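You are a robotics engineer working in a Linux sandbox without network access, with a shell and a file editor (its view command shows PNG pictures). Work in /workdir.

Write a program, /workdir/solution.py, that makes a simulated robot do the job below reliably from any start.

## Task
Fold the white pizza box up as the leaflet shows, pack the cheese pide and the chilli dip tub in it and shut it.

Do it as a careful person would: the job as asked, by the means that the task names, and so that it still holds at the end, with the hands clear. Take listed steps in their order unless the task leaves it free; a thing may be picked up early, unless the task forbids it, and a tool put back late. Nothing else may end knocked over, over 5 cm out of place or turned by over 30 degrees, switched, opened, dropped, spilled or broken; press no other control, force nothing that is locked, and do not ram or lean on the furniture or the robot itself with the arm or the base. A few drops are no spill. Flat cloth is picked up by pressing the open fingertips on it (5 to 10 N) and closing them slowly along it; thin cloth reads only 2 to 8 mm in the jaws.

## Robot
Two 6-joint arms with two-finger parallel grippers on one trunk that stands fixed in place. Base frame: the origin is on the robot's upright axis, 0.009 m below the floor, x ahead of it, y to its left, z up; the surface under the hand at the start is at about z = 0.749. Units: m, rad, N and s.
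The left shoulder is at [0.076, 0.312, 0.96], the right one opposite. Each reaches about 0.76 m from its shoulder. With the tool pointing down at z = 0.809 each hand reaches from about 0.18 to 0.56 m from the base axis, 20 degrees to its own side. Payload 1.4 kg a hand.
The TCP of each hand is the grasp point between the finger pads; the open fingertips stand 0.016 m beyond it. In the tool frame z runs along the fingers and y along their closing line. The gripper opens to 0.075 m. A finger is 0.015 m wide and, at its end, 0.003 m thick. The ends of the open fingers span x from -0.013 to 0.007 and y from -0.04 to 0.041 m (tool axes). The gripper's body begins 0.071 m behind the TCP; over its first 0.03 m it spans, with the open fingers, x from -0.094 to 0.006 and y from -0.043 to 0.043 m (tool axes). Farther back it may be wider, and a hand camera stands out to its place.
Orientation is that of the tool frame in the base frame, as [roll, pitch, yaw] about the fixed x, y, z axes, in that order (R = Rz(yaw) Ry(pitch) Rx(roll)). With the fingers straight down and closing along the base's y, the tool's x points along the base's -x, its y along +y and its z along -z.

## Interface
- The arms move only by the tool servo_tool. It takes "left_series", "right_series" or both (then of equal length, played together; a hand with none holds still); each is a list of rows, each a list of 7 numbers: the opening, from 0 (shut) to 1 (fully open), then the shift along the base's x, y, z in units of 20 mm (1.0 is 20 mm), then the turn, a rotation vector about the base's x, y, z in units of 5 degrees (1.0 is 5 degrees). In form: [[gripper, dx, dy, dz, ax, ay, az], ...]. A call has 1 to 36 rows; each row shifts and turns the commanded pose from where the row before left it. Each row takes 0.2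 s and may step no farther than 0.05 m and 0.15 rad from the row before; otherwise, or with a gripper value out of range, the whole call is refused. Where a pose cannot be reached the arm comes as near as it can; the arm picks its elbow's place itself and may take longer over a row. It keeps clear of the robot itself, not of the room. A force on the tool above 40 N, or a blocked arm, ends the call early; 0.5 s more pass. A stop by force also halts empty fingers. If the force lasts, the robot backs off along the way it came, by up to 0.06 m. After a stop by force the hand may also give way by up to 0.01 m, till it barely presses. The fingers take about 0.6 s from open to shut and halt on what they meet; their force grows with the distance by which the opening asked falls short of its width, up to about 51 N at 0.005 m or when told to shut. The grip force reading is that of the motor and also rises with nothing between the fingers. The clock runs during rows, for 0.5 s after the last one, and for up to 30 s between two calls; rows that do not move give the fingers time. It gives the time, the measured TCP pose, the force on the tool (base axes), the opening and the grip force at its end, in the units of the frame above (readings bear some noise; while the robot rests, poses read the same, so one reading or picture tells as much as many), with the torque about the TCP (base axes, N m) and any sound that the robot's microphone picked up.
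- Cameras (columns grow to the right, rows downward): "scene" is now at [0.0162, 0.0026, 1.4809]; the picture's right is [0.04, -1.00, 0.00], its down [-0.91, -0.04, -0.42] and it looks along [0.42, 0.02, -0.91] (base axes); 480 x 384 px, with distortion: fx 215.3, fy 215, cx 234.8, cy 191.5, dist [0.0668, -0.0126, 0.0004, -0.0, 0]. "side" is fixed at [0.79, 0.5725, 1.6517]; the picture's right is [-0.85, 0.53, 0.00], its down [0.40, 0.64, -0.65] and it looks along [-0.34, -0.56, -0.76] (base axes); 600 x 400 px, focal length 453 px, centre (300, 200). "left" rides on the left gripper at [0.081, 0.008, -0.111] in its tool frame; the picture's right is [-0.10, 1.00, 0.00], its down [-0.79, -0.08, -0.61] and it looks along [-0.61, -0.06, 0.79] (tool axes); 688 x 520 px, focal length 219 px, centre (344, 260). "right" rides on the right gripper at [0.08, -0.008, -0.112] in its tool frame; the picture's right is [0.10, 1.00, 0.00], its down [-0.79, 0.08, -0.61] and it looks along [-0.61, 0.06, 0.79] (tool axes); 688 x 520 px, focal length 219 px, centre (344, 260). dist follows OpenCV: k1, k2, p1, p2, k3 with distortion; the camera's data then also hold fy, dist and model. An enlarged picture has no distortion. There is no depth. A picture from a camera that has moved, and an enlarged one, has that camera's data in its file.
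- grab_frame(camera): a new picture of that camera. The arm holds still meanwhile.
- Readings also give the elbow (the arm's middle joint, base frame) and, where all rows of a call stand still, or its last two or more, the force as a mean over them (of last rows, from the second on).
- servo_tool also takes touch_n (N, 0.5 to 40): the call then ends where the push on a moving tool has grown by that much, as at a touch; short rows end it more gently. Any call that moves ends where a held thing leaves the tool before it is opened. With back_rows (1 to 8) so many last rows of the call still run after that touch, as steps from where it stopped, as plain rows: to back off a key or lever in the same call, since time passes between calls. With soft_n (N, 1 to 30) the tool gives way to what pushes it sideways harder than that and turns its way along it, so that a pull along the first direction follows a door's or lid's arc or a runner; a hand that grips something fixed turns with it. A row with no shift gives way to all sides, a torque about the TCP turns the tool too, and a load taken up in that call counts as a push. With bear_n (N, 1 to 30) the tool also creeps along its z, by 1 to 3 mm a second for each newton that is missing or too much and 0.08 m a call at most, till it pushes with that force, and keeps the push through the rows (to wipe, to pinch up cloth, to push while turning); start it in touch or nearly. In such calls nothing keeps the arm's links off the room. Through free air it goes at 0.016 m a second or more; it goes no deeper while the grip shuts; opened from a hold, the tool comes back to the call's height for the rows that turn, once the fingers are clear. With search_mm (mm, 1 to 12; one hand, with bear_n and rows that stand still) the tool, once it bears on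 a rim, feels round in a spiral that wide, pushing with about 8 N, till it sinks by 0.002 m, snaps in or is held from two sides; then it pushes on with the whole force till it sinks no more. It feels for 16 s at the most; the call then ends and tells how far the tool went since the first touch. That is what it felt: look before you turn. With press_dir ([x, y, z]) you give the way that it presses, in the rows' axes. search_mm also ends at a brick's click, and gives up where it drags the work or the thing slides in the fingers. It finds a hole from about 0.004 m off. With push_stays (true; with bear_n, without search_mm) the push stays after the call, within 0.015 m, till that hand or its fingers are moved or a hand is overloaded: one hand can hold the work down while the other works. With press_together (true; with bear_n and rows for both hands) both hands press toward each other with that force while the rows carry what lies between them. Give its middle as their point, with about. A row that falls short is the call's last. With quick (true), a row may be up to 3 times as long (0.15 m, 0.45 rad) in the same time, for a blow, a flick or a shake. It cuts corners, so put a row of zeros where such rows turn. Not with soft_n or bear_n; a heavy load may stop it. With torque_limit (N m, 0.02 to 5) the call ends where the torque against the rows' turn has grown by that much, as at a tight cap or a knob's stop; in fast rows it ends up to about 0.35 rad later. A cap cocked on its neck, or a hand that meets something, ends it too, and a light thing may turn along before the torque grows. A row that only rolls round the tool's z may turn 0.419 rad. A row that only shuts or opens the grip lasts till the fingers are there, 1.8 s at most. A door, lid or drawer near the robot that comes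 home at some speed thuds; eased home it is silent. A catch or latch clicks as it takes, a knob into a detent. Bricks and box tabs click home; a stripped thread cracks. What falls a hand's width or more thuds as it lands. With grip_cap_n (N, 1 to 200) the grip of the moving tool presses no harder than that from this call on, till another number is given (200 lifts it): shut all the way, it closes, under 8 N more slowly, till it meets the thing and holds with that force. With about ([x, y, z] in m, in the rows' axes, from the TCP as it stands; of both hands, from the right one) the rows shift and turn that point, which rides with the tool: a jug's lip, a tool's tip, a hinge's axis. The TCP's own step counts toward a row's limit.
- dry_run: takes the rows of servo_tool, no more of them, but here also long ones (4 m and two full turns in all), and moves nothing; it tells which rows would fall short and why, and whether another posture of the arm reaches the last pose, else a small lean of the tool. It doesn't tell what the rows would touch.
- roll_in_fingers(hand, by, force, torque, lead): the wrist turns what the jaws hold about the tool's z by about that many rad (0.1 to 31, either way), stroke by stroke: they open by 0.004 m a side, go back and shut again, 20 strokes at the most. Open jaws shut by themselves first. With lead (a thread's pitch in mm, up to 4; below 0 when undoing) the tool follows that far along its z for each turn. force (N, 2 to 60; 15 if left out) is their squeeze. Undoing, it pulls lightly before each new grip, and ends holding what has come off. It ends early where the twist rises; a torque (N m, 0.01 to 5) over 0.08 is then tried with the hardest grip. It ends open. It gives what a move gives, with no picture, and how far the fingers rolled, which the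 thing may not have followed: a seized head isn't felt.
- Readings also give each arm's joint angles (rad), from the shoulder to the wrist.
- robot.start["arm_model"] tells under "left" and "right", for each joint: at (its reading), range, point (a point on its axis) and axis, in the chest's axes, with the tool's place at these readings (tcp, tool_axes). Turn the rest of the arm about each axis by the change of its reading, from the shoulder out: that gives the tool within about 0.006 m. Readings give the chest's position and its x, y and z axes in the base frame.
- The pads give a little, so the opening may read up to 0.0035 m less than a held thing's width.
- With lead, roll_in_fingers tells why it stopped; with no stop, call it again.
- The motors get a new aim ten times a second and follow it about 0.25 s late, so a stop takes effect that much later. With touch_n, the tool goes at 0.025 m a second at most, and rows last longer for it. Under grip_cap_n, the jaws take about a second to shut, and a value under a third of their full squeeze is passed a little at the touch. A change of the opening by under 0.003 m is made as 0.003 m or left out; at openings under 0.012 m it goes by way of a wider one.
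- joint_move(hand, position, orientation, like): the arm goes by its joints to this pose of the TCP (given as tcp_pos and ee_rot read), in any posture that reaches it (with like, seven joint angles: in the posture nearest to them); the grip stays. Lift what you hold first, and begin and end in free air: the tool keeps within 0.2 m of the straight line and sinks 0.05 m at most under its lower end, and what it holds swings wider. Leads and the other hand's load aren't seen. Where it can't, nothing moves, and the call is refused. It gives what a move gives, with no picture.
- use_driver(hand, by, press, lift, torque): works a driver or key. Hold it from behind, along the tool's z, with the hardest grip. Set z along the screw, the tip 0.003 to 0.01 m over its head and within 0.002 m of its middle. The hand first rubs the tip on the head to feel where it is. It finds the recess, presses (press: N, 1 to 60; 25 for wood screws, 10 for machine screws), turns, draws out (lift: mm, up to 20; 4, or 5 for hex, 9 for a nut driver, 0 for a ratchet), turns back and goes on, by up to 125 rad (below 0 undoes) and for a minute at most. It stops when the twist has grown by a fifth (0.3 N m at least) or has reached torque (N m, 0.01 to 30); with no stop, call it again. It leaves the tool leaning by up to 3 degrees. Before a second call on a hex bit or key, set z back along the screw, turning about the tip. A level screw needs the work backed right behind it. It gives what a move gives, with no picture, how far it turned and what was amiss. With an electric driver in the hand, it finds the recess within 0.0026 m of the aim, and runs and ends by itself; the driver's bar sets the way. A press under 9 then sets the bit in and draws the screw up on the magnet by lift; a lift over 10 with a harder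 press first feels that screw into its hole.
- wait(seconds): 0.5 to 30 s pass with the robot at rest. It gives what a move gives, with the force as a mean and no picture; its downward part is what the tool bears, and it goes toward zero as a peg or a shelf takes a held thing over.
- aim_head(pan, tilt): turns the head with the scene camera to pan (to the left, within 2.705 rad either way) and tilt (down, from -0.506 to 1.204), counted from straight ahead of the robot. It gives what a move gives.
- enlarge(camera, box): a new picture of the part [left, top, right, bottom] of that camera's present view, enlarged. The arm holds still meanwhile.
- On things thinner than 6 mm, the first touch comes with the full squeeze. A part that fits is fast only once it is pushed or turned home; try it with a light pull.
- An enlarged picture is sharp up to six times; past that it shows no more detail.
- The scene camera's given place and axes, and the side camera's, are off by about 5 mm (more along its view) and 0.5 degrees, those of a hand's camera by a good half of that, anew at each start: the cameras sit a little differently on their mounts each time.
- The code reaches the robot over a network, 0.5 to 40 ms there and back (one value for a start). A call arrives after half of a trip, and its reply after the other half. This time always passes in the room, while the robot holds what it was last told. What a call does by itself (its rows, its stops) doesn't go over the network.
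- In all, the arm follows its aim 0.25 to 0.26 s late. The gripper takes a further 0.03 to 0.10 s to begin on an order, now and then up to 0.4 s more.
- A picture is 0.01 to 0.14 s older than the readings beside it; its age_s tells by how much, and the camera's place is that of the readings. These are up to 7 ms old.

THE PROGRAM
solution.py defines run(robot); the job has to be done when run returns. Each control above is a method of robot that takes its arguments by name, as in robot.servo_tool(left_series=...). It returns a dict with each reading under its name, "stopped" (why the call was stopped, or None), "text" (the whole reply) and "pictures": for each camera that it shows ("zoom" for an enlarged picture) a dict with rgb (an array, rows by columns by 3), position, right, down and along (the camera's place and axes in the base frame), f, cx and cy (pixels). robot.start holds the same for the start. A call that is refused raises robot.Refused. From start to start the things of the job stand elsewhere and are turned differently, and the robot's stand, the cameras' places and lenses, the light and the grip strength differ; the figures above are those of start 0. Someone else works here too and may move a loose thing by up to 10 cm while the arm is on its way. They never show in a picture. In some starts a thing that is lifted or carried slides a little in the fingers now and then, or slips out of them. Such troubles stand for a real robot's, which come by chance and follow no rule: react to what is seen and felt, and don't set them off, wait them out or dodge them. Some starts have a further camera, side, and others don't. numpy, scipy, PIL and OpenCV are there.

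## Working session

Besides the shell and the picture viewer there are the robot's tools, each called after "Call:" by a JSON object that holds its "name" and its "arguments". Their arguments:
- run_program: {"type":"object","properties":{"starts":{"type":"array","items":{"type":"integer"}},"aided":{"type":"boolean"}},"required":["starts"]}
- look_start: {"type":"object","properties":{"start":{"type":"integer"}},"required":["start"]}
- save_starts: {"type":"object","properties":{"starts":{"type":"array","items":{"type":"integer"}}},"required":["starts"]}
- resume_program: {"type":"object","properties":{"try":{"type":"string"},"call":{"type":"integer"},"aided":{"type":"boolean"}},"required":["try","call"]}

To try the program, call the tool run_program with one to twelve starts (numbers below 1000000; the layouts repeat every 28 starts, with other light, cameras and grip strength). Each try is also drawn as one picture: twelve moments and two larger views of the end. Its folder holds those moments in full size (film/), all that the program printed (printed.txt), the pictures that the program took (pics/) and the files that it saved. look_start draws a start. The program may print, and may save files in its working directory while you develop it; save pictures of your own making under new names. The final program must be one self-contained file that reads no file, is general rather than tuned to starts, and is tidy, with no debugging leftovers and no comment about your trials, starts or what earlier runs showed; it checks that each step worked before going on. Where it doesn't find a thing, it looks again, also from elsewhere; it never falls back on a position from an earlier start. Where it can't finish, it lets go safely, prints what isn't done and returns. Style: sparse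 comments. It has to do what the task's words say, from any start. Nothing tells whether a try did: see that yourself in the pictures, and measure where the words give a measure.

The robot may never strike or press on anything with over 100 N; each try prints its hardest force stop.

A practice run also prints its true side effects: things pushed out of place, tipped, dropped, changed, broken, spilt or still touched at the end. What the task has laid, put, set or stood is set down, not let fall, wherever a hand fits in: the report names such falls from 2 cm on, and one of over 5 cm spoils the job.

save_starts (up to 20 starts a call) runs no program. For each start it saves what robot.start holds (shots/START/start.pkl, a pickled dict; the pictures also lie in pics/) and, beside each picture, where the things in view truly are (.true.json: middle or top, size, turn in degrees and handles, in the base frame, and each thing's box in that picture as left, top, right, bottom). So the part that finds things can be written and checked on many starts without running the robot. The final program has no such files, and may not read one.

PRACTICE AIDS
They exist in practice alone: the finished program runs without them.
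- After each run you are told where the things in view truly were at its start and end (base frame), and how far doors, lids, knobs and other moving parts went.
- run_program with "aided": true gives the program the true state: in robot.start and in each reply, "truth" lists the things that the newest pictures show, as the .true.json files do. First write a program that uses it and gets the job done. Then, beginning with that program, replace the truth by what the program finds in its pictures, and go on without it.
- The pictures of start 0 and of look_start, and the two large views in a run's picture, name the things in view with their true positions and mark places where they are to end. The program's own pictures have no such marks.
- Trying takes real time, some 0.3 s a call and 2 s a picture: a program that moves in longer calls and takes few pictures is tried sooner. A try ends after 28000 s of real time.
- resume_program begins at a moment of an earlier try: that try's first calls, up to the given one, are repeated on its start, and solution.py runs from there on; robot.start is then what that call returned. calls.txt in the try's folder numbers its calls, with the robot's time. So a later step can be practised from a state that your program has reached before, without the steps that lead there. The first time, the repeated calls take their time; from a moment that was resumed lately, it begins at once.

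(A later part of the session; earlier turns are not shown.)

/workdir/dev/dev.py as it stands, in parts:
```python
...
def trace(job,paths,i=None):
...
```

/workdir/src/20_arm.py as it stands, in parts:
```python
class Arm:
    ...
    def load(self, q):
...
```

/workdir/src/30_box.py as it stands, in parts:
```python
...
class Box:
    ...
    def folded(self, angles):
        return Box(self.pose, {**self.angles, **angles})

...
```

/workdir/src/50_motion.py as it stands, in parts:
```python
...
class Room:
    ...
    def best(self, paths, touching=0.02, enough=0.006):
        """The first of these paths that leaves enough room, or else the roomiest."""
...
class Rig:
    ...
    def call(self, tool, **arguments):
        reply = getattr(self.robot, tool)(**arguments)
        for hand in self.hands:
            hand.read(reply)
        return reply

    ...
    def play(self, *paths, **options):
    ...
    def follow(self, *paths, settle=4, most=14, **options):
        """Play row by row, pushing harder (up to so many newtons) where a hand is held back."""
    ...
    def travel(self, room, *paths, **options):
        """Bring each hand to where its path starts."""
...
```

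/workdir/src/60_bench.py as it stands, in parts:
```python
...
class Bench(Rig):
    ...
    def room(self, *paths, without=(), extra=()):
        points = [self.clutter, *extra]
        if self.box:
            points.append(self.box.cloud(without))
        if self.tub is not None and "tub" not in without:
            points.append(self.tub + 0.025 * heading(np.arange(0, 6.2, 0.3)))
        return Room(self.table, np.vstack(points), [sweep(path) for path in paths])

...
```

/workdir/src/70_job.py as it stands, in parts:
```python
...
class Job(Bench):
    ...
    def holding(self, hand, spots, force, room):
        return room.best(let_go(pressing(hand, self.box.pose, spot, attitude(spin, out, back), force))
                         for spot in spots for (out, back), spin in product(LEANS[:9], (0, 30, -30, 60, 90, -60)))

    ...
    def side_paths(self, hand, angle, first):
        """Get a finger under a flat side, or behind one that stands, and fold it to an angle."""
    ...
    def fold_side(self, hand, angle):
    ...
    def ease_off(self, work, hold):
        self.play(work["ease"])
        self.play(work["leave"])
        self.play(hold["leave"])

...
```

```bash
cd /workdir && cat src/60_bench.py dev/dev.py
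```

```text
TUB_HEIGHT = 0.032
BLANK_MIDDLE = mm(0, 54, 0)


class Bench(Rig):
    """Keeps track of the things on the table."""

    def __init__(self, robot):
        super().__init__(robot)
        self.table = self.left.shoulder[2] - 0.22
        self.correction, self.gains = np.eye(4), (1, 1, 1)
        self.box = self.tub = self.wide = None
        self.clutter = np.zeros((1, 3))

    def room(self, *paths, without=(), extra=()):
        points = [self.clutter, *extra]
        if self.box:
            points.append(self.box.cloud(without))
        if self.tub is not None and "tub" not in without:
            points.append(self.tub + 0.025 * heading(np.arange(0, 6.2, 0.3)))
        return Room(self.table, np.vstack(points), [sweep(path) for path in paths])

    def scene(self):
        self.wide = View(self.robot.grab_frame(camera="scene")["pictures"]["scene"], self.correction, self.gains)
        return self.wide

    def close_up(self, points, border=12):
        pixels = self.wide.project(points)
        size = self.wide.white.shape[::-1]
        corners = np.clip([pixels.min(0) - border, pixels.max(0) + border], 0, size).astype(int)
        reply = self.robot.enlarge(camera="scene", box=corners.ravel().tolist())
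        return View(reply["pictures"]["zoom"], self.correction, self.gains)

    def hand_view(self, hand):
        self.call("wait", seconds=0.5)
        view = View(self.robot.grab_frame(camera=hand.name)["pictures"][hand.name], gains=hand.gains)
        view.pose = hand.true_pose(hand.q) @ hand.mount @ twist(hand.errors[16:])
        return view

    def first_look(self):
        """Find the flat blank, which then serves as the gauge for the table and the head's camera."""
        self.park(self.room())
        for pan in (0, 0.3, -0.3):
            self.call("aim_head", pan=pan, tilt=1.1)
            view = self.scene()
            fit = fit_box([view], find_blank(view, self.table), [0.02] * 3 + [0, 0, 0.1], reaches=(4, 3, 2, 2))
            if fit.count > 220:
                break
        else:
            raise Failed("the flat box is not in sight")
        self.gains = white_balance(view, fit.box)
        seen = fit_box([self.close_up(fit.box.cloud())], fit.box, [0.01] * 3 + [0.008, 0.008, 0.03]).box
        self.box = Box(level(seen.centre, seen.yaw))
        self.correction = self.box.pose @ inverse(seen.pose)
        self.table = self.box.centre[2]

    def look(self, **ranges):
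        """With the hands away, find the box again, and the angles of the panels named."""
        self.park(self.room())
        ranges = {name.replace("_", " "): span for name, span in ranges.items()}
        box = self.box
        for attempt in range(3):
            if attempt:
                box = best_move(self.scene(), self.box, slides(self.box, 0.07 * attempt, 23), 0.008)
            view = self.close_up(np.r_[box.cloud(), box.folded({name: span[0] for name, span in ranges.items()}).cloud()])
            box = best_move(view, box, slides(box, 0.028, 15), 0.004)
            box = fit_box([view], box, [0.01, 0.01, 0, 0, 0, 0.05], reaches=(5, 3, 2)).box
            for name, (low, high) in ranges.items():
                box = find_angle([view], box, name, np.arange(low, high, 2.0))
            fit = fit_box([view], box, [0.01, 0.01, 0, 0, 0, 0.05], [n for n in NAMES if box[n] > 10], (3, 2, 2))
            if fit.count > 0.6 * len(fit.box.outline(view.eye)[0]):
                self.box = fit.box
                compare(self, fit, view)  #dev
                return
        raise Failed("the box is not in sight")

    def survey(self):
        """Map the free table, the things that stand on it, and the tub."""
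        view = self.scene()
        self.tub = find_tub(whole_table(view, self.table + TUB_HEIGHT))
        self.plan = plan = whole_table(view, self.table)
        flat = plan.points.reshape(-1, 3)
        card = np.isfinite(self.box.depths(view.eye, flat).min(0)).reshape(plan.green.shape)
        free = (plan.green > 0.5) | (plan.distance_to(card) < 0.012)
        if self.tub is not None:
            free |= norm(np.cross(unit(plan.points - view.eye), self.tub - 0.016 * EZ - view.eye), axis=-1) < 0.042
        free = cv2.medianBlur(free.astype(np.uint8), 5)
        labels = cv2.connectedComponents(free)[1]
        cloth = (labels == plan.at(labels, self.box.centre)) & (plan.distance_to(plan.green > 0.5) < -0.005)
        hull = cv2.convexHull(cv2.findNonZero(cloth.astype(np.uint8)))
        self.overhang = plan.distance_to(cv2.fillConvexPoly(0 * free, hull, 1) > 0)
        taken = (free == 0) & (self.overhang < -0.025) & (plan.points[..., 0] > 0.2)
        self.space = plan.distance_to(taken)
        self.clutter = np.r_[[np.zeros(3)], plan.points[taken] + np.outer(np.where(self.space[taken] < -0.02, 0.028, 0.007), EZ)]

    def sight(self, hand):
        """Look at the box with a hand's camera and learn from it how the arm truly stands."""
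        view = self.hand_view(hand)
        known = len(hand.sightings) > 5
        guess = best_move(view, self.box, camera_turns(view, 2 if known else 7), 0.008)
        fit = fit_box([view], guess, [0.02] * 3 + [0.1] * 3, reaches=(12, 8, 5, 3, 2, 2))
        moved = norm(apply(self.box.pose @ inverse(fit.box.pose), hand.tip()) - hand.tip())
        log("    sight", hand.name, fit.count, round(moved * 1000, 1))  #dev
        if fit.count < 80 or moved > (0.008 if known else 0.04):
            return False
        if not hand.sightings:
            hand.gains = white_balance(view, fit.box)
        doubt = inverse(fit.information[:6, :6] + 100 * np.eye(6)) + np.diag([0.0004] * 3 + [0.002] * 3) ** 2
        hand.sightings.append((hand.q, hand.mount, inverse(view.pose) @ fit.box.pose,
                               self.box.pose, np.linalg.cholesky(inverse(doubt)).T))
        hand.calibrate()
        return True

    def calibrate(self):
        stances = [((90, -40, 110), 0, 0, 10), ((150, -40, 70), 0, 45, 0), ((130, -90, 60), 0, 10, 25),
                   ((40, -90, 70), 90, 0, 0), ((90, -20, 90), 90, 25, 15), ((120, 0, 70), 140, 10, 10),
                   ((20, -40, 60), 45, 15, 10), ((60, -30, 70), -45, 10, 20), ((130, -60, 60), -20, 0, 0),
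                   ((90, 30, 130), 30, 30, 35)]
        for hand in self.hands:
            if len(hand.sightings) > 6:
                continue
            middle = np.clip(apply(self.box.pose, BLANK_MIDDLE), [0.42, -0.06, 0], [0.44, 0.06, 1])
            for point, spin, out, back in stances:
                room = self.room()
                self.travel(room, room.best(Path(hand, level(middle, rad(-90))).to(point, attitude(spin, out + a, back + b), OPEN)
                                            for a, b in ((0, 0), (10, 10), (0, -15), (20, 20), (20, -20), (-20, 0))))
                self.sight(hand)
            self.park(self.room())
            if len(hand.sightings) <= 6:
                hand.sightings = []
                raise Failed("the %s hand's camera does not find the box" % hand.name)


import pickle,os,time,traceback,json,glob
np.set_printoptions(precision=3,suppress=True,linewidth=200)
LOG=open('log.txt','w');FINE=open('fine.txt','w')
def log(*a): print(*a,file=LOG,flush=True);print(*a,file=FINE,flush=True)
TRUE={'front wall':'front','wall top':'rim','inner wall':'inner','back wall':'back','right lid wing':'right wing','left lid wing':'left wing','lid flap':'flap'}
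def short(n): return ''.join(w[0] for w in n.split()).upper().replace('E','') if ' ' in n else n
class Spy:
    def __init__(s,robot): s.robot=robot;s.start=robot.start;s.Refused=robot.Refused;s.n=0;s.T={};s.note(s.start)
    def note(s,r):
        s.fresh=set()
        if 'time_s' in r: s.r=r
        for t in r.get('truth') or []:
            n=t['name'].replace('white pizza box ','');s.T[TRUE.get(n,n)]=t;s.fresh.add(TRUE.get(n,n))
    def __getattr__(s,n):
        def f(**k):
            s.n+=1;r=getattr(s.robot,n)(**k);s.note(r)
            extra=[l for l in r['text'].split('\n') if l and not l.startswith(('left_','right_','chest','head','time_s','left joints allow','right joints allow','stops so'))]
            if extra and n=='servo_tool': log('   !!',s.n,' | '.join(extra)[:260])
            return r
        return f
def state(job):
    T=job.robot.T;b=T.get('white pizza box')
    if not b: return ''
    was=job.__dict__.setdefault('shown',{});a=''
    for n in NAMES:
        if n in T and abs(T[n]['now']-was.get(n,0))>1.9: was[n]=T[n]['now'];a+=f" {short(n)}={T[n]['now']:.0f}"
    p=np.r_[np.array(b['centre'])*1000,b['yaw'],b['tilt']]
    if abs(p-was.setdefault('box',p)).max()>1.9: a+=f" box+{(p-was['box']).round().astype(int)}";was['box']=p
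    return a
def trace(job,paths,i=None):
    out=[]
    for p in paths:
        h=p.hand;r=p.rows[-1 if i is None else min(i,len(p.rows)-1)];M=p.origin[:3,:3]*[p.side,1,1]
        at=(apply(h.pose(),[MM*r.edge,-p.side*p.finger*h.gap/2,FINGERTIP])-p.origin[:3,3])@M/MM
        I=lambda v:' '.join(str(int(x)) for x in np.round(v))
        out.append(f"{h.name[0]}.{r.part} ({I(at)}) e({I(at-r.point)}) F({I(h.force()@M)})"+(f" g{h.gap*1000:.0f}" if abs(h.gap/MM-r.gap)>1 else ''))
    if i is None: log('    ',*out,state(job))
    else:
        keep=dict(job.__dict__.get('shown',{}));print('       ',i,*out,state(job),file=FINE);job.shown=keep
def compare(job,fit,view):
    T=job.robot.T;b=fit.box;t=T.get('white pizza box')
    log('   look',job.robot.n,f"{fit.count}/{len(b.outline(view.eye)[0])}",(b.centre[:2]*1000).round(),round(deg(b.yaw)),((b.centre-t['centre'])[:2]*1000).round() if t else '',*[f"{short(n)}={b[n]:.0f}"+(f"/{T[n]['now']:.0f}" if n in T else '') for n in NAMES if b[n]>10 or T.get(n,{}).get('now',0)>5])
def pack(job):
    d={k:v for k,v in job.__dict__.items() if k not in('robot','hands','left','right')}
    for k,v in d.items():
        if isinstance(v,(Box,View,Plan)): d[k]=('obj',type(v).__name__,v.__dict__)
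    return d,[h.__dict__ for h in job.hands],job.robot.n,job.robot.r['time_s']
def unpack(robot,f):
    d,H,n,_=pickle.load(open(f,'rb'));job=Job.__new__(Job);job.robot=robot;robot.n=n
    def make(c,dd): o=object.__new__(globals()[c]);o.__dict__.update(dd);return o
    for k,v in d.items(): setattr(job,k,make(*v[1:]) if isinstance(v,tuple) and len(v)==3 and isinstance(v[0],str) else v)
    job.left,job.right=job.hands=[make('Hand',h) for h in H];return job
def checkpoint(job,tag):
    pickle.dump(pack(job),open(f'cp{job.robot.n}_{job.robot.r["time_s"]:.0f}.pkl','wb'));log('== CP',job.robot.n,tag,'t',round(job.robot.r['time_s']),'real',round(time.time()-T0))
T0=time.time()
def oops():
    import sys;e=sys.exc_info()[1];log('ERROR',repr(e),[(f.name,f.lineno) for f in traceback.extract_tb(e.__traceback__)[2:]])
def run(robot):
    robot=Spy(robot);t=robot.start['time_s']
    if t>1:
        def d(f):
            _,H,_,tt=pickle.load(open(f,'rb'));return abs(tt-t)*.01+sum(norm(h['q']-np.delete(robot.start[h['name']+'_joint angles'],2)) for h in H)
        f=min([f for f in glob.glob('/workdir/runs/*/cp*.pkl') if abs(float(f[:-4].split('_')[-1])-t)<1.5],key=d);log('resume',f);job=unpack(robot,f)
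    else: job=Job(robot)
    try: script(job,t>1)
    except Exception: oops()
def snap(job,*hands):
    for h in hands: job.robot.grab_frame(camera=getattr(h,'name',h))
TRIED=[]
def numbered(paths):
    TRIED.clear()
    for i,p in enumerate(paths): p.number=i;TRIED.append(p);yield p
def why(room,touching,n=6):
    for p in TRIED[::max(1,len(TRIED)//n)|1]:
        rows=p.rows[::-2];q,push,g,m=p.pick(rows).solve();c,r,h=p.hand.balls(q,g);b=np.maximum(c-p.hand.shoulder-mm(90,0,-75),0);big=9*(h<=touching)
        D=dict(things=room.tree.query(c)[0]-r-.002+big,table=c[...,2]-room.table-r-.002+big,plate=np.hypot(b[...,0],b[...,2])-r-.016)
        if room.arms: D['arm']=np.min([t.query(c)[0]-r-s-.024 for t,s in room.arms],0)
        w=lambda d:np.unravel_index(d.argmin(),d.shape)
        log('  why',p.number,p.hand.name,*(['reach',round(m.min(),2),rows[m.argmin()].part,q[m.argmin()].round(2)] if m.min()<.1 else []),*[f"{k} {d.min()*1000:.0f} {rows[w(d)[0]].part} h{h[w(d)[1]]*1000:.0f}" for k,d in D.items() if d.min()<.004])
```

```bash
cd /workdir && cat src/70_job.py
```

```text
LEANS = sorted(product((0, 12, 24, 36), (0, 12, 24, 36)), key=lambda lean: np.hypot(*lean))


def pressing(hand, origin, point, rotation, force, hover=70):
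    x, y = point
    path = Path(hand, origin).to((x, y, hover), rotation, 0)
    return path.to((x, y, 14), part="press").to((x, y, 1), speed=40).to((x, y, 3), force=(0, 0, -force))


def let_go(path, hover=70):
    x, y, _ = path.rows[-1].point
    return path.to(force=(0, 0, 0), part="leave").to((x, y, hover))


def on_panel(angles, name, point):
    """Where a point of the flat blank (mm) gets to when the panels are folded so."""
    return apply(Box(np.eye(4), angles).frame_of(name), mm(*point)) / MM


def arc(start, end, step=8):
    return np.linspace(start, end, 1 + int(np.ceil(abs(end - start) / step)))


def rest_after(angle):
    """The angle that a crease springs back to."""
    return 0.56 * angle


def roll_under(path, y, flattest):
    """Lift the side's edge by friction, and walk the finger's pad under it from one corner to the other."""
    path.to((173, y, 65), attitude(0, 7, 0, 8), OPEN, edge=-7)
    path.to((172, y, 12), part="down").to((171, y, -7), speed=40)
    path.to((168, y, -3), part="under", speed=20).to((164, y, -1), force=(-3.5, 0, -1.5), speed=5)
    path.to((164, y, 16), force=(-3.5, 0, 0), speed=30)
    for out, back, yaw in ((7, 30, 8), (15, 30, -8), (35, 25, -8), (flattest - 5, 15, -8)):
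        path.to(rotation=attitude(0, out, back, yaw), speed=30)
    path.to((152, y, 6), attitude(0, flattest), force=(-1, 0, 0), speed=30)


class Job(Bench):
    def crowding(self, poses, room):
        rim = apply(poses[..., None, :, :], EDGE_POINT[EDGE_CUT][::5])
        return (np.maximum(room - self.plan.at(self.space, rim).min(-1), 0) / 0.01) ** 2

    def work_place(self):
        """A pose for the blank, lid away from the robot, that both hands reach and that is clear of other things."""
        x, y, yaw = np.array(list(product(np.arange(0.33, 0.48, 0.01), np.arange(-0.2, 0.1, 0.01), range(-16, 17, 4)))).T
        poses = level(np.c_[x, y, 0 * x + self.table], rad(yaw - 90))
        front = apply(poses[:, None], mm((-135, -120, 0), (135, -120, 0)))
        beside = apply(poses[:, None], mm((-185, -10, 0), (185, -10, 0)))
        cost = ((x - 0.38) / 0.04) ** 2 + (y / 0.05) ** 2 + (yaw / 10) ** 2 + self.crowding(poses, 0.03)
        cost += (np.maximum(0.38 - x - 0.22 * abs(rad(yaw)), 0) / 0.008) ** 2
        cost += (np.maximum(self.plan.at(self.overhang, front).max(-1) + 0.005, 0) / 0.01) ** 2
        cost += (np.maximum(0.05 - self.plan.at(self.space, beside).min(-1), 0) / 0.01) ** 2
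        return poses[cost.argmin()]

    def slide_way(self, goal):
        """Poses that take the blank to the goal, clear of other things and on the table."""
        start, end = (apply(pose, BLANK_MIDDLE) for pose in (self.box.pose, goal))
        detours = np.array(list(product(np.arange(-0.12, 0.121, 0.015), np.arange(-0.21, 0.121, 0.015), [0])))
        bends = (norm(detours[:, None] - detours, axis=-1) / 0.03) ** 2
        straight = norm(detours, axis=1).argmin()
        short = wrap(bearing(goal[:3, 0]) - self.box.yaw)
        ways = []
        for angle in [short] + [short - np.sign(short) * 2 * np.pi] * int(abs(short) > rad(140)):
            t = np.linspace(0, 1, max(6, int(abs(angle) / rad(10)) + 2))
            poses = level((start + np.outer(t, end - start))[:, None] + detours, 0.0)
            poses = poses @ level(np.zeros(3), self.box.yaw + t * angle)[:, None] @ level(-BLANK_MIDDLE, 0.0)
            costs = self.crowding(poses, 0.035)
            costs += (np.maximum(self.plan.at(self.overhang, apply(poses, BLANK_MIDDLE)) + 0.21, 0) / 0.02) ** 2
            total, steps = np.where(np.arange(len(detours)) == straight, 0, np.inf), []
            for cost in costs[1:]:
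                steps.append((total + bends).argmin(1))
                total = (total + bends).min(1) + cost + 1
            nodes = [straight]
            for step in steps[::-1]:
                nodes.insert(0, step[nodes[0]])
            ways.append((total[straight], poses[np.arange(len(t)), nodes]))
        return min(ways, key=lambda way: way[0])[1]

    def drag_paths(self, hand, way):
        spots = mm(*[(s * x, y, 0) for s in (1, -1) for x, y in
                     ((143, -45), (143, 0), (143, 45), (95, -140), (95, 170), (95, 220), (70, 262), (0, 262), (0, -140))])
        tracks = apply(way[:, None], spots)
        middles = apply(way, BLANK_MIDDLE)[:, None]
        merit = (hand.side * (middles - tracks)[..., 1]).min(0)
        merit -= np.maximum(norm((tracks - hand.shoulder)[..., :2], axis=-1).max(0) - 0.45, 0)
        merit -= self.plan.at(self.overhang, tracks).max(0) > -0.03
        origin = level(self.table * EZ, rad(-90))
        for i in np.argsort(-merit)[:3]:
            track = apply(inverse(origin), tracks[:, i]) / MM * [hand.side, 1, 0]
            for (out, back), spin in product(LEANS, (45, 90, 0)):
                path = pressing(hand, origin, track[0, :2], attitude(spin, out, back), 7, hover=45)
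                for before, point in zip(track, track[1:]):
                    pull = unit(point - before) * min(2.8, norm(track[-1] - track[0]) / 4)
                    path.to(point + 3 * EZ, force=pull - 7 * EZ, part="drag", speed=60)
                yield let_go(path, 45)

    def place_blank(self):
        self.survey()
        goal = self.work_place()
        for _ in range(10):
            way = self.slide_way(goal)
            self.clear_tub(way)
            miss = difference(goal, self.box.pose)
            log("  goal", goal[:2, 3], deg(bearing(goal[:3, 0])), "miss", (miss[:2] * 1000).round(), deg(miss[5]).round())  #dev
            if norm(miss[:3]) < 0.015 and abs(miss[5]) < rad(5):
                return
            way = way[:8]
            right = self.room().best(self.drag_paths(self.right, way))
            left = self.room(right).best(self.drag_paths(self.left, way))
            self.travel(self.room(), left, right)
            if self.sight(self.right):
                for part in ("press", "drag", "leave"):
                    self.play(left[part], right[part])
                self.box = Box(way[-1])
            self.look()
            self.survey()
        raise Failed("the blank does not slide into place")

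    def tub_paths(self, spot):
        origin = level(self.tub - TUB_HEIGHT * EZ, rad(-90))
        x, y, _ = apply(inverse(origin), spot) / MM
        for lean, yaw in product((0, 12, 24, 36), (0, 30, -30, 60, 90, -60)):
            path = Path(self.right, origin).to((0, 0, 65), attitude(0, 0, lean, yaw), OPEN)
            path.to((0, 0, 13), part="down", speed=50).to(gap=30, part="grip")
            path.to((0, 0, 27), part="carry").to((x, y, 27)).to((x, y, 10), speed=30)
            yield path.to(gap=OPEN, part="leave").to().to((x, y, 65))

    def clear_tub(self, way):
        """Set the tub aside if it stands where the blank or the hands have to go."""
        if self.tub is None:
            raise Failed("the tub is not in sight")
        swept = cKDTree(apply(way[:, None], GRID[covers(GRID)]).reshape(-1, 3)[:, :2])
        beside = apply(way[-1], mm((190, -10, 0), (160, -120, 0), (170, 150, 0)))[:, :2]

        def space(points):
            return np.minimum(swept.query(points[..., :2])[0], cKDTree(beside).query(points[..., :2])[0] - 0.025)

        if space(self.tub) > 0.055:
            return
        spots = np.array(list(product(np.arange(0.27, 0.52, 0.015), np.arange(-0.56, -0.15, 0.015), [self.table])))
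        cost = norm(spots - self.tub, axis=1) + 10 * np.maximum(0.1 - space(spots), 0)
        cost += 20 * np.maximum(self.plan.at(self.overhang, spots) + 0.06, 0)
        cost += 5 * np.maximum(0.035 - self.plan.at(self.space, spots), 0)
        spot = spots[cost.argmin()]
        for _ in range(3):
            path = self.room(without=["tub"]).best(self.tub_paths(spot))
            self.travel(self.room(), path)
            expected, self.tub = self.tub, find_tub(Plan(self.hand_view(self.right), self.tub, 0.15, 0.001))
            log("  tub", expected, self.tub, "to", spot)  #dev
            if self.tub is None:
                raise Failed("the tub is not where it was seen")
            if norm(self.tub - expected) < 0.006:
                break
        path.origin = level(self.tub - TUB_HEIGHT * EZ, rad(-90))
        self.play(path["down"])
        self.play(path["grip"], grip_cap_n=8)
        self.call("wait", seconds=1)
        self.play(path["carry"])
        self.play(path["leave"])
        self.tub = spot + TUB_HEIGHT * EZ
        self.park(self.room())

    def holding(self, hand, spots, force, room):
        return room.best(let_go(pressing(hand, self.box.pose, spot, attitude(spin, out, back), force))
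                         for spot in spots for (out, back), spin in product(LEANS[:9], (0, 30, -30, 60, 90, -60)))

    def approach(self, *paths):
        """Bring the hands over their work, and make sure that the box is still there."""
        self.travel(self.room(), *paths)
        if not self.sight(paths[0].hand):
            raise Failed("the box is not where it was seen")

    def hand_over(self, leaving, holding):
        self.play(leaving["leave"])
        self.travel(self.room(), holding)
        self.play(holding["press"])

    def lifting(self, hand, room):
        """Pinch the side that stands, and lift the box by it."""
        name = sided(hand.side, "side")
        x, _, z = on_panel({"right side": self.box[name]}, "right side", (136, 0, 1.5))
        out = 90 - self.box[name]

        def path(y, back):
            way = Path(hand, self.box.pose).to((x, y, 70), attitude(0, out, back), 36)
            way.to((x, y, z), part="pinch").to(gap=0).to().to()
            way.to((x, y, z + 20), attitude(0, out + 8, back), part="lift", speed=30)
            return way.to((x, y, z), attitude(0, out + 3, back), part="leave", speed=30).to(gap=36).to().to((x, y, 70))

        return room.best((path(y, back) for y, back in product((40, 20, 0), (0, 10, 20, 30))), touching=0.04)

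    def side_paths(self, hand, angle, first):
        """Get a finger under a flat side, or behind one that stands, and fold it to an angle."""
        now = self.box[sided(hand.side, "side")]
        for flattest, y, back in product((55, 48, 42), (-10, -35, 15), (0, 12, 24)):
            path = Path(hand, self.box.pose, finger=1)

            def push(angles, part):
                for a in angles:
                    point = on_panel({"right side": a}, "right side", (152, y, 0))
                    path.to(point, attitude(0, np.clip(66 - 0.75 * a, 0, flattest), back), force=(0, 0, 0), edge=0, part=part)

            if now > 25:
                path.to((175, y, 70), attitude(0, np.clip(80 - 0.75 * now, 0, flattest), back), OPEN)
                path.to((175, y, 15), part="down")
                push([now - 12], "down")
            elif first:
                roll_under(path, y, flattest)
            else:
                path.to((185, y, 60), attitude(0, flattest), OPEN).to((180, y, 6), part="down")
                path.to((152, y, 5), part="under", speed=50)
            push(arc(max(now - 4, 15), angle), "fold")
            push(arc(angle, rest_after(angle) - 12, 12), "ease")
            yield path.to((140, y, 70), part="leave")

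    def fold_side(self, hand, angle):
        name, helper = sided(hand.side, "side"), self.other(hand)
        flat, first = self.box[name] <= 25, self.box[sided(helper.side, "side")] < 70
        work = self.room(without=[name]).best(self.side_paths(hand, angle, first))
        room = self.room(work)
        hold = self.holding(helper, [(x, y) for x in (10, 35, 60) for y in (0, -30, 30)], 24, room)
        if not flat:
            self.approach(work, hold)
            self.play(work["down"], hold["press"])
        elif first:
            stop = self.holding(helper, [(145, work.rows[0].point[1])], 18, room)
            self.approach(work, stop)
            self.play(work["down"], stop["press"])
            self.play(work["under"])
            self.hand_over(stop, hold)
        else:
            self.slip_under(work, hold, room)
        self.follow(work["fold"])
        self.ease_off(work, hold)
        self.look(**{name: (0, angle)})

    def slip_under(self, work, hold, room):
        lift = self.lifting(hold.hand, room)
        self.approach(work, lift)
        self.play(work["down"], lift["pinch"], grip_cap_n=30)
        self.play(lift["lift"])
        self.follow(work["under"], settle=1, most=3)
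        self.hand_over(lift, hold)

    def ease_off(self, work, hold):
        self.play(work["ease"])
        self.play(work["leave"])
        self.play(hold["leave"])

    def ear_paths(self, hand, end, angle):
        """Sweep an ear round to an angle, or back to it, with the shut fingers."""
        name = sided(hand.side, end + " ear")
        now, way = self.box[name], 1 if end == "back" else -1
        onward = 1 if angle > now else -1

        def point(a, height=22):
            angles = {"right side": self.box[sided(hand.side, "side")], sided(1, end + " ear"): a}
            return on_panel(angles, sided(1, end + " ear"), (150, way * 102, 1.5 - 9.5 * onward)) * [1, 1, 0] + height * EZ

        for back, spin in product((0, 10, 20), (45, 30, 15, 0)):
            path = Path(hand, self.box.pose).to(point(now - 35 * onward, 70), attitude(90 - way * spin, 0, back), 0, edge=-1)
            path.to(point(now - 35 * onward), part="down")
            for a in arc(now - 25 * onward, angle, 14):
                path.to(point(a), part="fold")
            for a in arc(angle, angle - 65 * onward, 14):
                path.to(point(a), part="ease")
            yield path.to(point(a, 70), part="leave")

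    def fold_ear(self, hand, end, angle):
        name = sided(hand.side, end + " ear")
        work = self.room(without=[name]).best(self.ear_paths(hand, end, angle))
        hold = self.holding(self.other(hand), [(x, y) for x in (30, 55, 80) for y in (0, -20, 20)], 14, self.room(work))
        self.approach(work, hold)
        self.play(work["down"], hold["press"])
        self.follow(work["fold"], most=6)
        self.ease_off(work, hold)
        self.look(**{sided(hand.side, "side"): (60, 110), name: (0, 140)})

    def front_paths(self, hand):
        """Get a finger under the front wall from its end, and raise it."""
        for y, (back, yaw) in product((-145, -135, -127), ((0, 0), (-8, 0), (0, 10), (-8, 10), (-8, 18))):
            path = Path(hand, self.box.pose, finger=1).to((150, y + 15, 70), attitude(0, 58, back, yaw), OPEN)
            path.to((135, y, 6), part="down").to((96, y, 5), part="under", speed=50)
            for part, angles in (("fold", arc(10, 80)), ("ease", arc(80, 50, 10))):
                for a in angles:
                    fading = min((90 - a) / 45, 1)
                    path.to(on_panel({"front": a}, "front", (96, y, 0)),
                            attitude(0, 58, back * fading, yaw * fading), part=part)
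            yield path.to(path.rows[-1].point + (50, 0, 25), part="leave")

    def raise_front(self):
        work = self.room(without=["front"]).best(p for pair in zip(*map(self.front_paths, self.hands)) for p in pair)
        room = self.room(work)
        hold = self.holding(self.other(work.hand), [(x, y) for x in (0, 25, 50) for y in (-20, 10)], 24, room)
        self.slip_under(work, hold, room)
        self.follow(work["fold"], settle=1, most=7)
        self.ease_off(work, hold)
        self.look(front=(0, 90))

    def roll_paths(self, hand):
        """One finger tips the inner wall over the ears; the other then backs the front wall, and both squeeze."""
        now = self.box["front"]
        for x, back in product((67, 85, 45), (0, -8)):
            def point(front, bend):
                return on_panel({"front": front, "rim": bend / 2, "inner": bend / 2}, "inner", (x, -153, -1.5)) - 1.5 * EY

            path = Path(hand, self.box.pose, finger=1).to(point(now, 0) + (0, -24, 35), attitude(90, 0, back), 0)
            path.to(point(now, 0) + (0, -24, 0), part="down")
            for front in arc(now, 90, 6):
                path.to(point(front, max(front - 70, 0)), part="tip")
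            for bend in arc(30, 110, 10):
                path.to(point(90, bend), attitude(90), min(bend - 20, 62))
            for bend in arc(120, 180, 10):
                path.to(point(90, bend), gap=point(90, bend)[1] + 73, part="fold")
            path.to(gap=5, part="squeeze").to()
            yield path.to((x, -52, 20), gap=32, part="ease").to((x, -52, 70), part="leave")

    def roll_front(self):
        work = self.room(without=["front"]).best(p for pair in zip(*map(self.roll_paths, self.hands)) for p in pair)
        swept = self.box.folded({"front": 90, "rim": 45, "inner": 45}).cloud()
        hold = self.holding(self.other(work.hand), [(x, y) for x in (30, 55, 80, 95) for y in (10, 30)], 24,
                            self.room(work, extra=[swept]))
        self.approach(work, hold)
        self.play(work["down"], hold["press"], grip_cap_n=35)
        self.follow(work["tip"], settle=1)
        snap(self, work.hand)  #dev
        self.follow(work["fold"], settle=1)
        snap(self, work.hand)  #dev
        self.play(work["squeeze"])
        self.ease_off(work, hold)
        self.box = self.box.folded({"front": 90, "rim": 90, "inner": 90})
        self.look()
```

```bash
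cd /workdir && cat tools/build tools/lg tools/ed.py tools/env.py tools/fake.py tools/mont.py; ls runs | tail -30; cat runs/022_start25/log.txt; ls runs/022_start25 runs/022_start25/*/
```

```text
#!/bin/bash
# dev build: sources + dev shim + script from stdin
cd /workdir; cat src/*.py dev/dev.py - > solution.py; python3 -c "compile(open('solution.py').read(),'s','exec')"
#!/bin/bash
# lg [pattern-to-drop] : logs of the newest run call
n=$(ls /workdir/runs|tail -1|cut -d_ -f1)
for d in /workdir/runs/${n}_*; do echo "#### $(basename $d)"; grep -Ev "${1:-^$}" $d/log.txt | sed 's/  */ /g' | cut -c1-${2:-200}; done
def ed(f,*pairs):
    f='/workdir/'+f if '/' in f else __import__('glob').glob(f'/workdir/src/{f}*')[0];s=open(f).read()
    for a,b in zip(pairs[::2],pairs[1::2]):
        assert s.count(a)==1,(f,s.count(a),a);s=s.replace(a,b)
    open(f,'w').write(s)
def cut(f,a,b,new):
    f=__import__('glob').glob(f'/workdir/src/{f}*')[0];s=open(f).read();assert s.count(a)==1,(s.count(a),a);i=s.index(a);j=s.index(b,i+1) if b else len(s)
    open(f,'w').write(s[:i]+new+s[j:])
import pickle,json,glob,time,sys,os
for f in sorted(glob.glob('/workdir/src/*.py')): exec(compile(open(f).read(),f,'exec'))
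np.set_printoptions(precision=2,suppress=True,linewidth=170)
def truth(s):
    T={}
    for f in glob.glob(f'/workdir/shots/{s}/pics/*.true.json'):
        for t in json.load(open(f))['things']: T[t['name']]=t
    return T
def start(s): return pickle.load(open(f'/workdir/shots/{s}/start.pkl','rb'))
def pic(f):
    p=json.load(open(f[:-4]+'.json'));p['rgb']=cv2.imread(f)[...,::-1].copy();return p
def draw(view,box,k=2):
    im=cv2.resize((view.rgb-8).clip(0,255).astype(np.uint8),None,fx=k,fy=k)
    for u in view.project(box.outline(view.eye)[1])*k: cv2.circle(im,tuple(int(x) for x in u),1,(255,0,0),-1)
    return im
def save(ims,cols=2,f='/workdir/pics/m0.png'):
    h=max(i.shape[0] for i in ims);w=max(i.shape[1] for i in ims);M=np.zeros((h*-(-len(ims)//cols),w*cols,3),np.uint8)
    for k,i in enumerate(ims): M[k//cols*h:,k%cols*w:][:i.shape[0],:i.shape[1]]=i
    cv2.imwrite(f,M[...,::-1])
def loadjob(f):
    os.makedirs('/tmp/fk',exist_ok=True);f=os.path.abspath(glob.glob(f)[0]);os.chdir('/tmp/fk');exec(open('/workdir/dev/dev.py').read(),globals());os.chdir('/workdir')
    class R:
        def grab_frame(s,camera): return {'pictures':{camera:s.p}}
        def enlarge(s,camera,box): return {'pictures':{'zoom':s.p}}
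    return unpack(R(),f)
"""offline dry run: fake.py START [checkpoint]  (perfect tracking, drawn pictures, no physics)"""
import sys,os,pickle,json,glob
os.makedirs('/tmp/fk',exist_ok=True);cp=os.path.abspath(sys.argv[2]) if sys.argv[2:] else None;os.chdir('/tmp/fk');exec(compile(open('/workdir/solution.py').read(),'/workdir/solution.py','exec'))
n=int(sys.argv[1]);st=pickle.load(open(f'/workdir/shots/{n}/start.pkl','rb'));T={t['name']:t for f in glob.glob(f'/workdir/shots/{n}/pics/*.true.json') for t in json.load(open(f))['things']}
class Fake:
    Refused=KeyError
    def __init__(s):
        s.start=st;s.H={h:Hand(st,h) for h in('left','right')};s.r=dict(st);b=T['white pizza box'];s.box=Box(level(np.array(b['centre'])-[0,0,.0015],rad(b['yaw'])));s.tub=np.array(T['chilli dip tub']['centre'])+[0,0,.016]
    def servo_tool(s,**k):
        for h,H in s.H.items():
            rows=k.get(h+'_series') or [];assert len(rows)<=36;P=H.chain(H.q)[0]
            for r in np.array(rows):
                assert norm(r[1:4])<=2.5 and norm(r[4:])<=1.71;P=nudged(P,np.r_[r[1:4]*.02,r[4:]*rad(5)]);H.q,m=H.solve(P);s.r[h+'_finger_gap']=r[0]*.075
                if m<0: log('REACH',h,H.q)
            s.r[h+'_tcp_pos']=P[:3,3];s.r[h+'_ee_rot']=Rotation.from_matrix(P[:3,:3]).as_euler('xyz');s.r['time_s']+=.25+.1*len(rows)
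        return dict(s.r)
    def draw(s,p,P=None):
        p={k:v for k,v in p.items() if k not in('dist','fy')}
        if P is not None: p.update(right=P[:3,0],down=P[:3,1],along=P[:3,2],position=P[:3,3])
        v=View(p);im=np.zeros_like(p['rgb']);im[:]=(90,130,70);fill=lambda X,c:cv2.fillPoly(im,[np.int32((v.project(X)-.5)*16)],c,8,4)
        for F,pn in zip(s.box.frames,PANELS.values()): fill(apply(F,np.vstack([np.linspace(a,b,9) for a,b in zip(pn.corners,np.roll(pn.corners,-1,0))])+[0,0,.0015]),(220,)*3)
        for r,c in((.0245,(230,)*3),(.0165,(200,40,30))): fill(s.tub+r*heading(np.arange(0,6.2,.2)),c)
        return {**p,'rgb':im}
    def grab_frame(s,camera):
        H=s.H.get(camera);return {**s.r,'pictures':{camera:s.draw(st['pictures'][camera],H and H.true_pose(H.q)@H.mount)}}
    def enlarge(s,camera,box):
        p=dict(st['pictures'][camera]);k=min(480/(box[2]-box[0]),384/(box[3]-box[1]));p.update(f=p['f']*k,cx=(p['cx']-box[0])*k,cy=(p['cy']-box[1])*k);return {**s.r,'pictures':{'zoom':s.draw(p)}}
    def __getattr__(s,n): return lambda **k:dict(s.r)
f=Fake()
if cp:
    job=unpack(Spy(f),cp);f.box=job.box;f.tub=np.zeros(3) if job.tub is None else job.tub
    for h in job.hands: f.H[h.name].q=h.aim;f.H[h.name].errors=h.errors;f.r[h.name+'_finger_gap']=h.opening
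    Job.sight=lambda s,h:True
    def look(s,**r): s.park(s.room());s.box=s.box.folded({k.replace('_',' '):50 if k=='front' else np.clip(92,*v) for k,v in r.items()})
    Job.look=look
    def pb(s): s.box=Box(level(np.r_[eval(os.environ.get("P",".38,0")),s.table],rad(float(os.environ.get("YAW",0))-90)))
    Job.place_blank=pb
    try: script(job,True)
    except Exception: oops()
else: run(f)
import sys,numpy as np
from PIL import Image,ImageDraw
# usage: mont.py out cols scale files...
out,cols,scale=sys.argv[1],int(sys.argv[2]),float(sys.argv[3])
ims=[Image.open(f).convert('RGB') for f in sys.argv[4:]]
ims=[i.resize((int(i.width*scale),int(i.height*scale)),Image.LANCZOS) for i in ims]
w=max(i.width for i in ims);h=max(i.height for i in ims)
rows=(len(ims)+cols-1)//cols
M=Image.new('RGB',(w*cols,h*rows))
for k,(i,f) in enumerate(zip(ims,sys.argv[4:])):
    ImageDraw.Draw(i).text((3,3),f.split('/')[-1],fill=(255,255,0))
    M.paste(i,((k%cols)*w,(k//cols)*h))
M.save(out)
003_start4
004_start4
005_start13
006_start13
007_start19
008_start13
008_start19
008_start22
009_start19
010_start19
011_start19
012_start13
013_start19
014_start22
015_start22
016_start22
017_start20
018_start20
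018_start25
019_start25
020_start25
021_start25
022_start25
resume /workdir/runs/021_start25/cp94_152.pkl
    plan right 8 #0
    plan left 15 #12
    plan left 17 #0
    sight right 367 0.6
     r.down (171 -7 1) e(0 3 8) F(-1 0 -6) l.press (144 -7 5) e(-1 3 2) F(0 0 -19) 
     r.under (151 -13 7) e(-1 -3 1) F(-1 0 0)  LS=3 box+[-1  0  7  0  3]
     l.leave (147 -11 65) e(2 -1 -5) F(0 0 2) 
     l.press (8 3 6) e(-2 3 3) F(0 0 -25)  RS=16 box+[ 0  0 -7  0 -3]
     r.fold (132 -7 30) e(-2 3 1) F(-2 1 1)  RS=73
     r.ease (149 -10 15) e(-1 0 1) F(1 0 1)  RS=40
     r.leave (141 -10 67) e(1 0 -3) F(1 0 1) 
     l.leave (12 -1 63) e(2 -1 -7) F(0 0 1) 
   look 121 466/466 [372. -79.] -95 [-4. -1.] RS=38/40
    plan right 19 #0
    plan left 6 #86
    sight right 330 1.6
     r.down (149 -9 12) e(-1 1 -1) F(1 0 0) l.press (7 -30 8) e(-3 0 5) F(0 0 -25) 
     r.fold (110 -11 30) e(-3 -1 -1) F(-4 1 -3)  RS=115
     r.ease (142 -8 23) e(0 2 -1) F(1 0 1)  RS=61
     r.leave (142 -11 67) e(2 -1 -3) F(0 0 1) 
     l.leave (11 -31 65) e(1 -1 -5) F(1 0 1) 
   look 145 455/456 [372. -79.] -95 [-3. -0.] RS=60/61
    plan right 28 #0
    plan left 7 #192
    sight right 274 0.2
     r.down (143 -13 20) e(0 -3 -3) F(1 0 1) l.press (32 2 7) e(-3 2 4) F(0 0 -25) 
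     r.fold (98 -9 21) e(2 1 3) F(-8 -1 -13)  RS=143 RF=-18 RB=-18
     r.ease (132 -10 28) e(0 0 -2) F(0 0 2)  RS=81 RF=-5 RB=-5
     r.leave (140 -11 66) e(0 -1 -4) F(1 0 3) 
     l.leave (35 -1 66) e(0 -1 -4) F(0 0 1) 
   look 171 429/455 [371. -79.] -95 [-4. -1.] RS=79/81
    plan right 26 #0
    plan left 6 #246
    sight right 186 15.2
ERROR Failed('the box is not where it was seen') [('fold_side', 1134), ('approach', 1082)]
runs/022_start25:
calls.txt
film
film.png
fine.txt
log.txt
pics
printed.txt
solution.py

runs/022_start25/film/:
00_99s.png
01_113s.png
02_127s.png
03_136s.png
04_152s.png
05_153s.png
06_171s.png
07_193s.png
08_215s.png
09_230s.png
10_255s.png
11_272s.png

runs/022_start25/pics/:
120_scene.json
120_scene.png
121_scene.json
121_scene.png
124_right.json
124_right.png
151_zoom.json
151_zoom.png
155_right.json
155_right.png
178_zoom.json
178_zoom.png
181_right.json
181_right.png
206_zoom.json
206_zoom.png
210_right.json
210_right.png
```

View /workdir/start0/pics/000_scene.png

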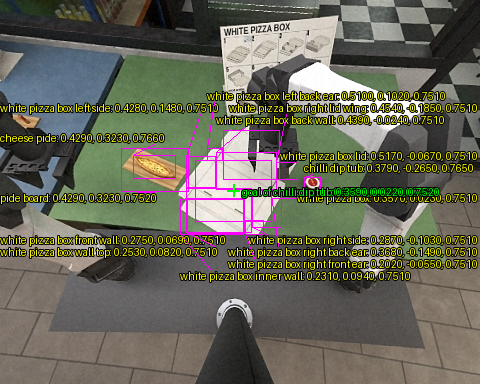

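```bash
cd /workdir && python3 tools/mont.py pics/m0.png 2 0.9 runs/022_start25/pics/206_zoom.png runs/022_start25/pics/210_right.png runs/022_start25/film/10_255s.png runs/022_start25/film/11_272s.png; grep -n "r.fold" runs/022_start25/fine.txt | tail -22
```

```text
43:        12 r.fold (112 -11 31) e(-1 -1 1) F(-4 1 -4)  RS=111
44:        13 r.fold (110 -11 31) e(-2 -1 0) F(-4 1 -3)  RS=114
45:        14 r.fold (110 -11 30) e(-3 -1 -1) F(-4 1 -3)  RS=115
46:     r.fold (110 -11 30) e(-3 -1 -1) F(-4 1 -3)  RS=115
55:        0 r.fold (140 -12 24) e(0 -2 -2) F(0 0 0) 
56:        1 r.fold (137 -10 27) e(1 0 -1) F(0 0 1)  RS=64
57:        2 r.fold (133 -10 32) e(1 0 2) F(0 0 0)  RS=72
58:        3 r.fold (131 -10 33) e(3 0 1) F(-1 0 0)  RS=77
59:        4 r.fold (127 -10 33) e(3 0 1) F(-1 0 -1)  RS=84
60:        5 r.fold (122 -10 33) e(2 0 1) F(-2 0 -1)  RS=90
61:        6 r.fold (120 -10 32) e(4 0 1) F(-2 0 -2)  RS=93
62:        7 r.fold (117 -10 32) e(5 0 2) F(-3 0 -2)  RS=100
63:        8 r.fold (113 -10 31) e(4 0 2) F(-4 -1 -3)  RS=109
64:        9 r.fold (106 -9 28) e(1 1 1) F(-4 -1 -3)  RS=122
65:        10 r.fold (101 -10 25) e(0 0 1) F(-4 -1 -3)  RS=132
66:        11 r.fold (100 -10 24) e(2 0 3) F(-5 -1 -5)  RS=135
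67:        12 r.fold (100 -9 23) e(4 1 5) F(-6 -1 -8)  RS=137 RF=-4 RB=-4
68:        13 r.fold (99 -10 23) e(3 0 4) F(-6 -1 -9)  RS=139 RF=-9 RB=-9
69:        14 r.fold (99 -9 22) e(3 1 4) F(-7 -1 -11)  RS=140 RF=-12 RB=-12
70:        15 r.fold (98 -9 21) e(2 1 3) F(-7 -1 -12)  RS=142 RF=-16 RB=-16
71:        16 r.fold (98 -9 21) e(2 1 3) F(-8 -1 -13)  RS=143 RF=-18 RB=-18
72:     r.fold (98 -9 21) e(2 1 3) F(-8 -1 -13)  RS=143 RF=-18 RB=-18
```

View /workdir/pics/m0.png

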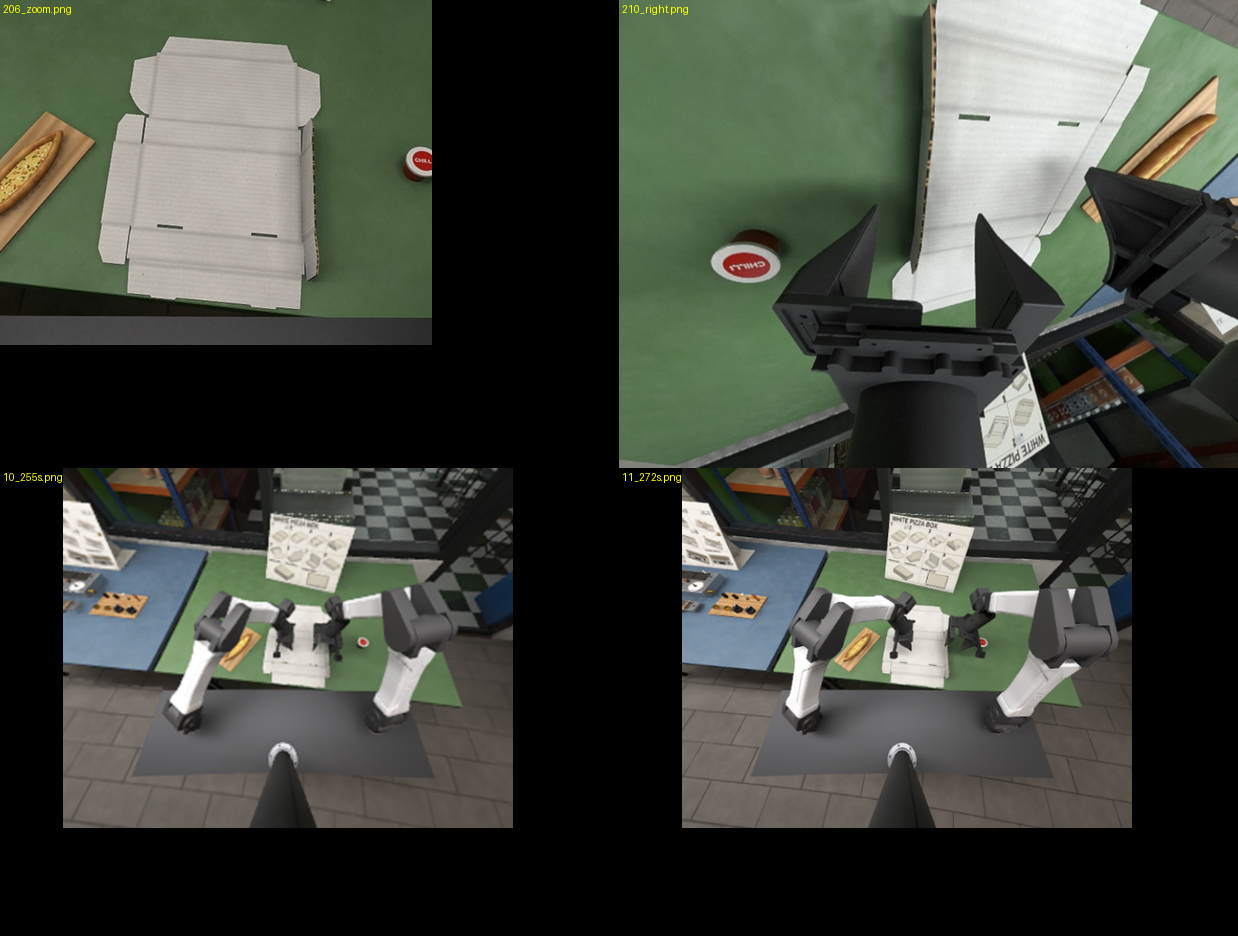

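```bash
cd /workdir && python3 - <<'E'
import json,glob
for t in json.load(open('shots/0/pics/000_scene.true.json'))['things']:
    print(t)
E
tools/build <<'E'
def script(job,resumed):
    hand=job.right;name='right side'
    job.fold_side(hand,60)
    for angle,secs in ((110,0),(110,0),(110,10),(110,60)):
        work = job.room(without=[name]).best(job.side_paths(hand, angle, True))
        hold = job.holding(job.left, [(x, y) for x in (10, 35, 60) for y in (0, -30, 30)], 24, job.room(work))
        job.travel(job.room(),work,hold)
        job.play(work["down"], hold["press"])
        job.follow(work["fold"])
        for k in range(secs//10):
            job.call('wait',seconds=10);trace(job,[work["fold"]])
        job.ease_off(work,hold)
        job.box=job.box.folded({name:job.robot.T[name]['now']})
E
```

```text
{'name': 'white pizza box', 'centre': [0.357, 0.023, 0.751], 'size': [0.243, 0.143, 0.003], 'yaw': -119.0, 'tilt': 0, 'foot_top_z': [0.749, 0.752], 'box': [195, 160, 271, 221]}
{'name': 'cheese pide', 'centre': [0.429, 0.323, 0.766], 'size': [0.19, 0.054, 0.022], 'yaw': -116.0, 'tilt': 0, 'foot_top_z': [0.755, 0.777], 'box': [133, 155, 175, 178]}
{'name': 'white pizza box inside', 'top': [0.359, 0.022, 0.752], 'size': [0.216, 0.106], 'yaw': -119.0}
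{'name': 'chilli dip tub', 'centre': [0.379, -0.265, 0.765], 'size': [0.049, 0.049, 0.032], 'yaw': -159.0, 'tilt': 0, 'foot_top_z': [0.749, 0.781], 'box': [304, 177, 320, 191]}
{'name': 'white pizza box right side', 'centre': [0.287, -0.103, 0.751], 'moves': 'turns', 'axis': [-0.87, 0.49, 0.0], 'pivot': [0.298, -0.083, 0.751], 'now': 0.0, 'shut_open': [90.0, 0.0], 'box': [252, 190, 281, 227]}
{'name': 'white pizza box right back ear', 'centre': [0.368, -0.149, 0.751], 'handles': [[0.387, -0.154, 0.751]], 'moves': 'turns', 'axis': [-0.49, -0.87, 0.0], 'pivot': [0.346, -0.137, 0.751], 'now': 0.0, 'shut_open': [90.0, 0.0], 'box': [271, 179, 285, 195]}
{'name': 'white pizza box right front ear', 'centre': [0.202, -0.055, 0.751], 'handles': [[0.185, -0.041, 0.751]], 'moves': 'turns', 'axis': [0.49, 0.87, 0.0], 'pivot': [0.227, -0.07, 0.751], 'now': -0.0, 'shut_open': [90.0, 0.0], 'box': [245, 220, 263, 234]}
{'name': 'white pizza box back wall', 'centre': [0.439, -0.024, 0.751], 'moves': 'turns', 'axis': [-0.49, -0.87, 0.0], 'pivot': [0.42, -0.012, 0.751], 'now': -0.0, 'shut_open': [90.0, 0.0], 'box': [216, 152, 276, 189]}
{'name': 'white pizza box front wall', 'centre': [0.275, 0.069, 0.751], 'moves': 'turns', 'axis': [0.49, 0.87, 0.0], 'pivot': [0.295, 0.058, 0.751], 'now': -0.0, 'shut_open': [90.0, 0.0], 'box': [186, 188, 251, 232]}
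{'name': 'white pizza box right lid wing', 'centre': [0.454, -0.185, 0.751], 'handles': [[0.457, -0.201, 0.751]], 'moves': 'turns', 'axis': [-0.87, 0.49, 0.0], 'pivot': [0.46, -0.169, 0.751], 'now': 0.0, 'shut_open': [90.0, 0.0], 'box': [276, 162, 297, 179]}
{'name': 'white pizza box wall top', 'centre': [0.253, 0.082, 0.751], 'moves': 'turns', 'axis': [0.49, 0.87, 0.0], 'pivot': [0.256, 0.08, 0.751], 'now': -0.0, 'shut_open': [90.0, 0.0], 'box': [187, 198, 244, 233]}
{'name': 'white pizza box lid', 'centre': [0.517, -0.067, 0.751], 'moves': 'turns', 'axis': [-0.49, -0.87, 0.0], 'pivot': [0.459, -0.035, 0.751], 'now': -0.0, 'shut_open': [90.0, 0.0], 'box': [223, 130, 279, 179]}
{'name': 'white pizza box inner wall', 'centre': [0.231, 0.094, 0.751], 'handles': [[0.218, 0.101, 0.751]], 'moves': 'turns', 'axis': [0.49, 0.87, 0.0], 'pivot': [0.25, 0.083, 0.751], 'now': -0.0, 'shut_open': [90.0, 0.0], 'box': [180, 199, 243, 234]}
{'name': 'pide board', 'centre': [0.429, 0.323, 0.752], 'size': [0.1, 0.23, 0.006], 'yaw': 156.0, 'tilt': 0, 'foot_top_z': [0.749, 0.755], 'box': [121, 148, 188, 191]}
{'name': 'white pizza box left side', 'centre': [0.428, 0.148, 0.751], 'moves': 'turns', 'axis': [0.87, -0.49, 0.0], 'pivot': [0.417, 0.129, 0.751], 'now': 0.0, 'shut_open': [90.0, 0.0], 'box': [186, 156, 215, 187]}
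{'name': 'white pizza box left back ear', 'centre': [0.51, 0.102, 0.751], 'handles': [[0.522, 0.085, 0.751]], 'moves': 'turns', 'axis': [-0.49, -0.87, 0.0], 'pivot': [0.488, 0.115, 0.751], 'now': 0.0, 'shut_open': [90.0, 0.0], 'box': [207, 148, 222, 160]}
```

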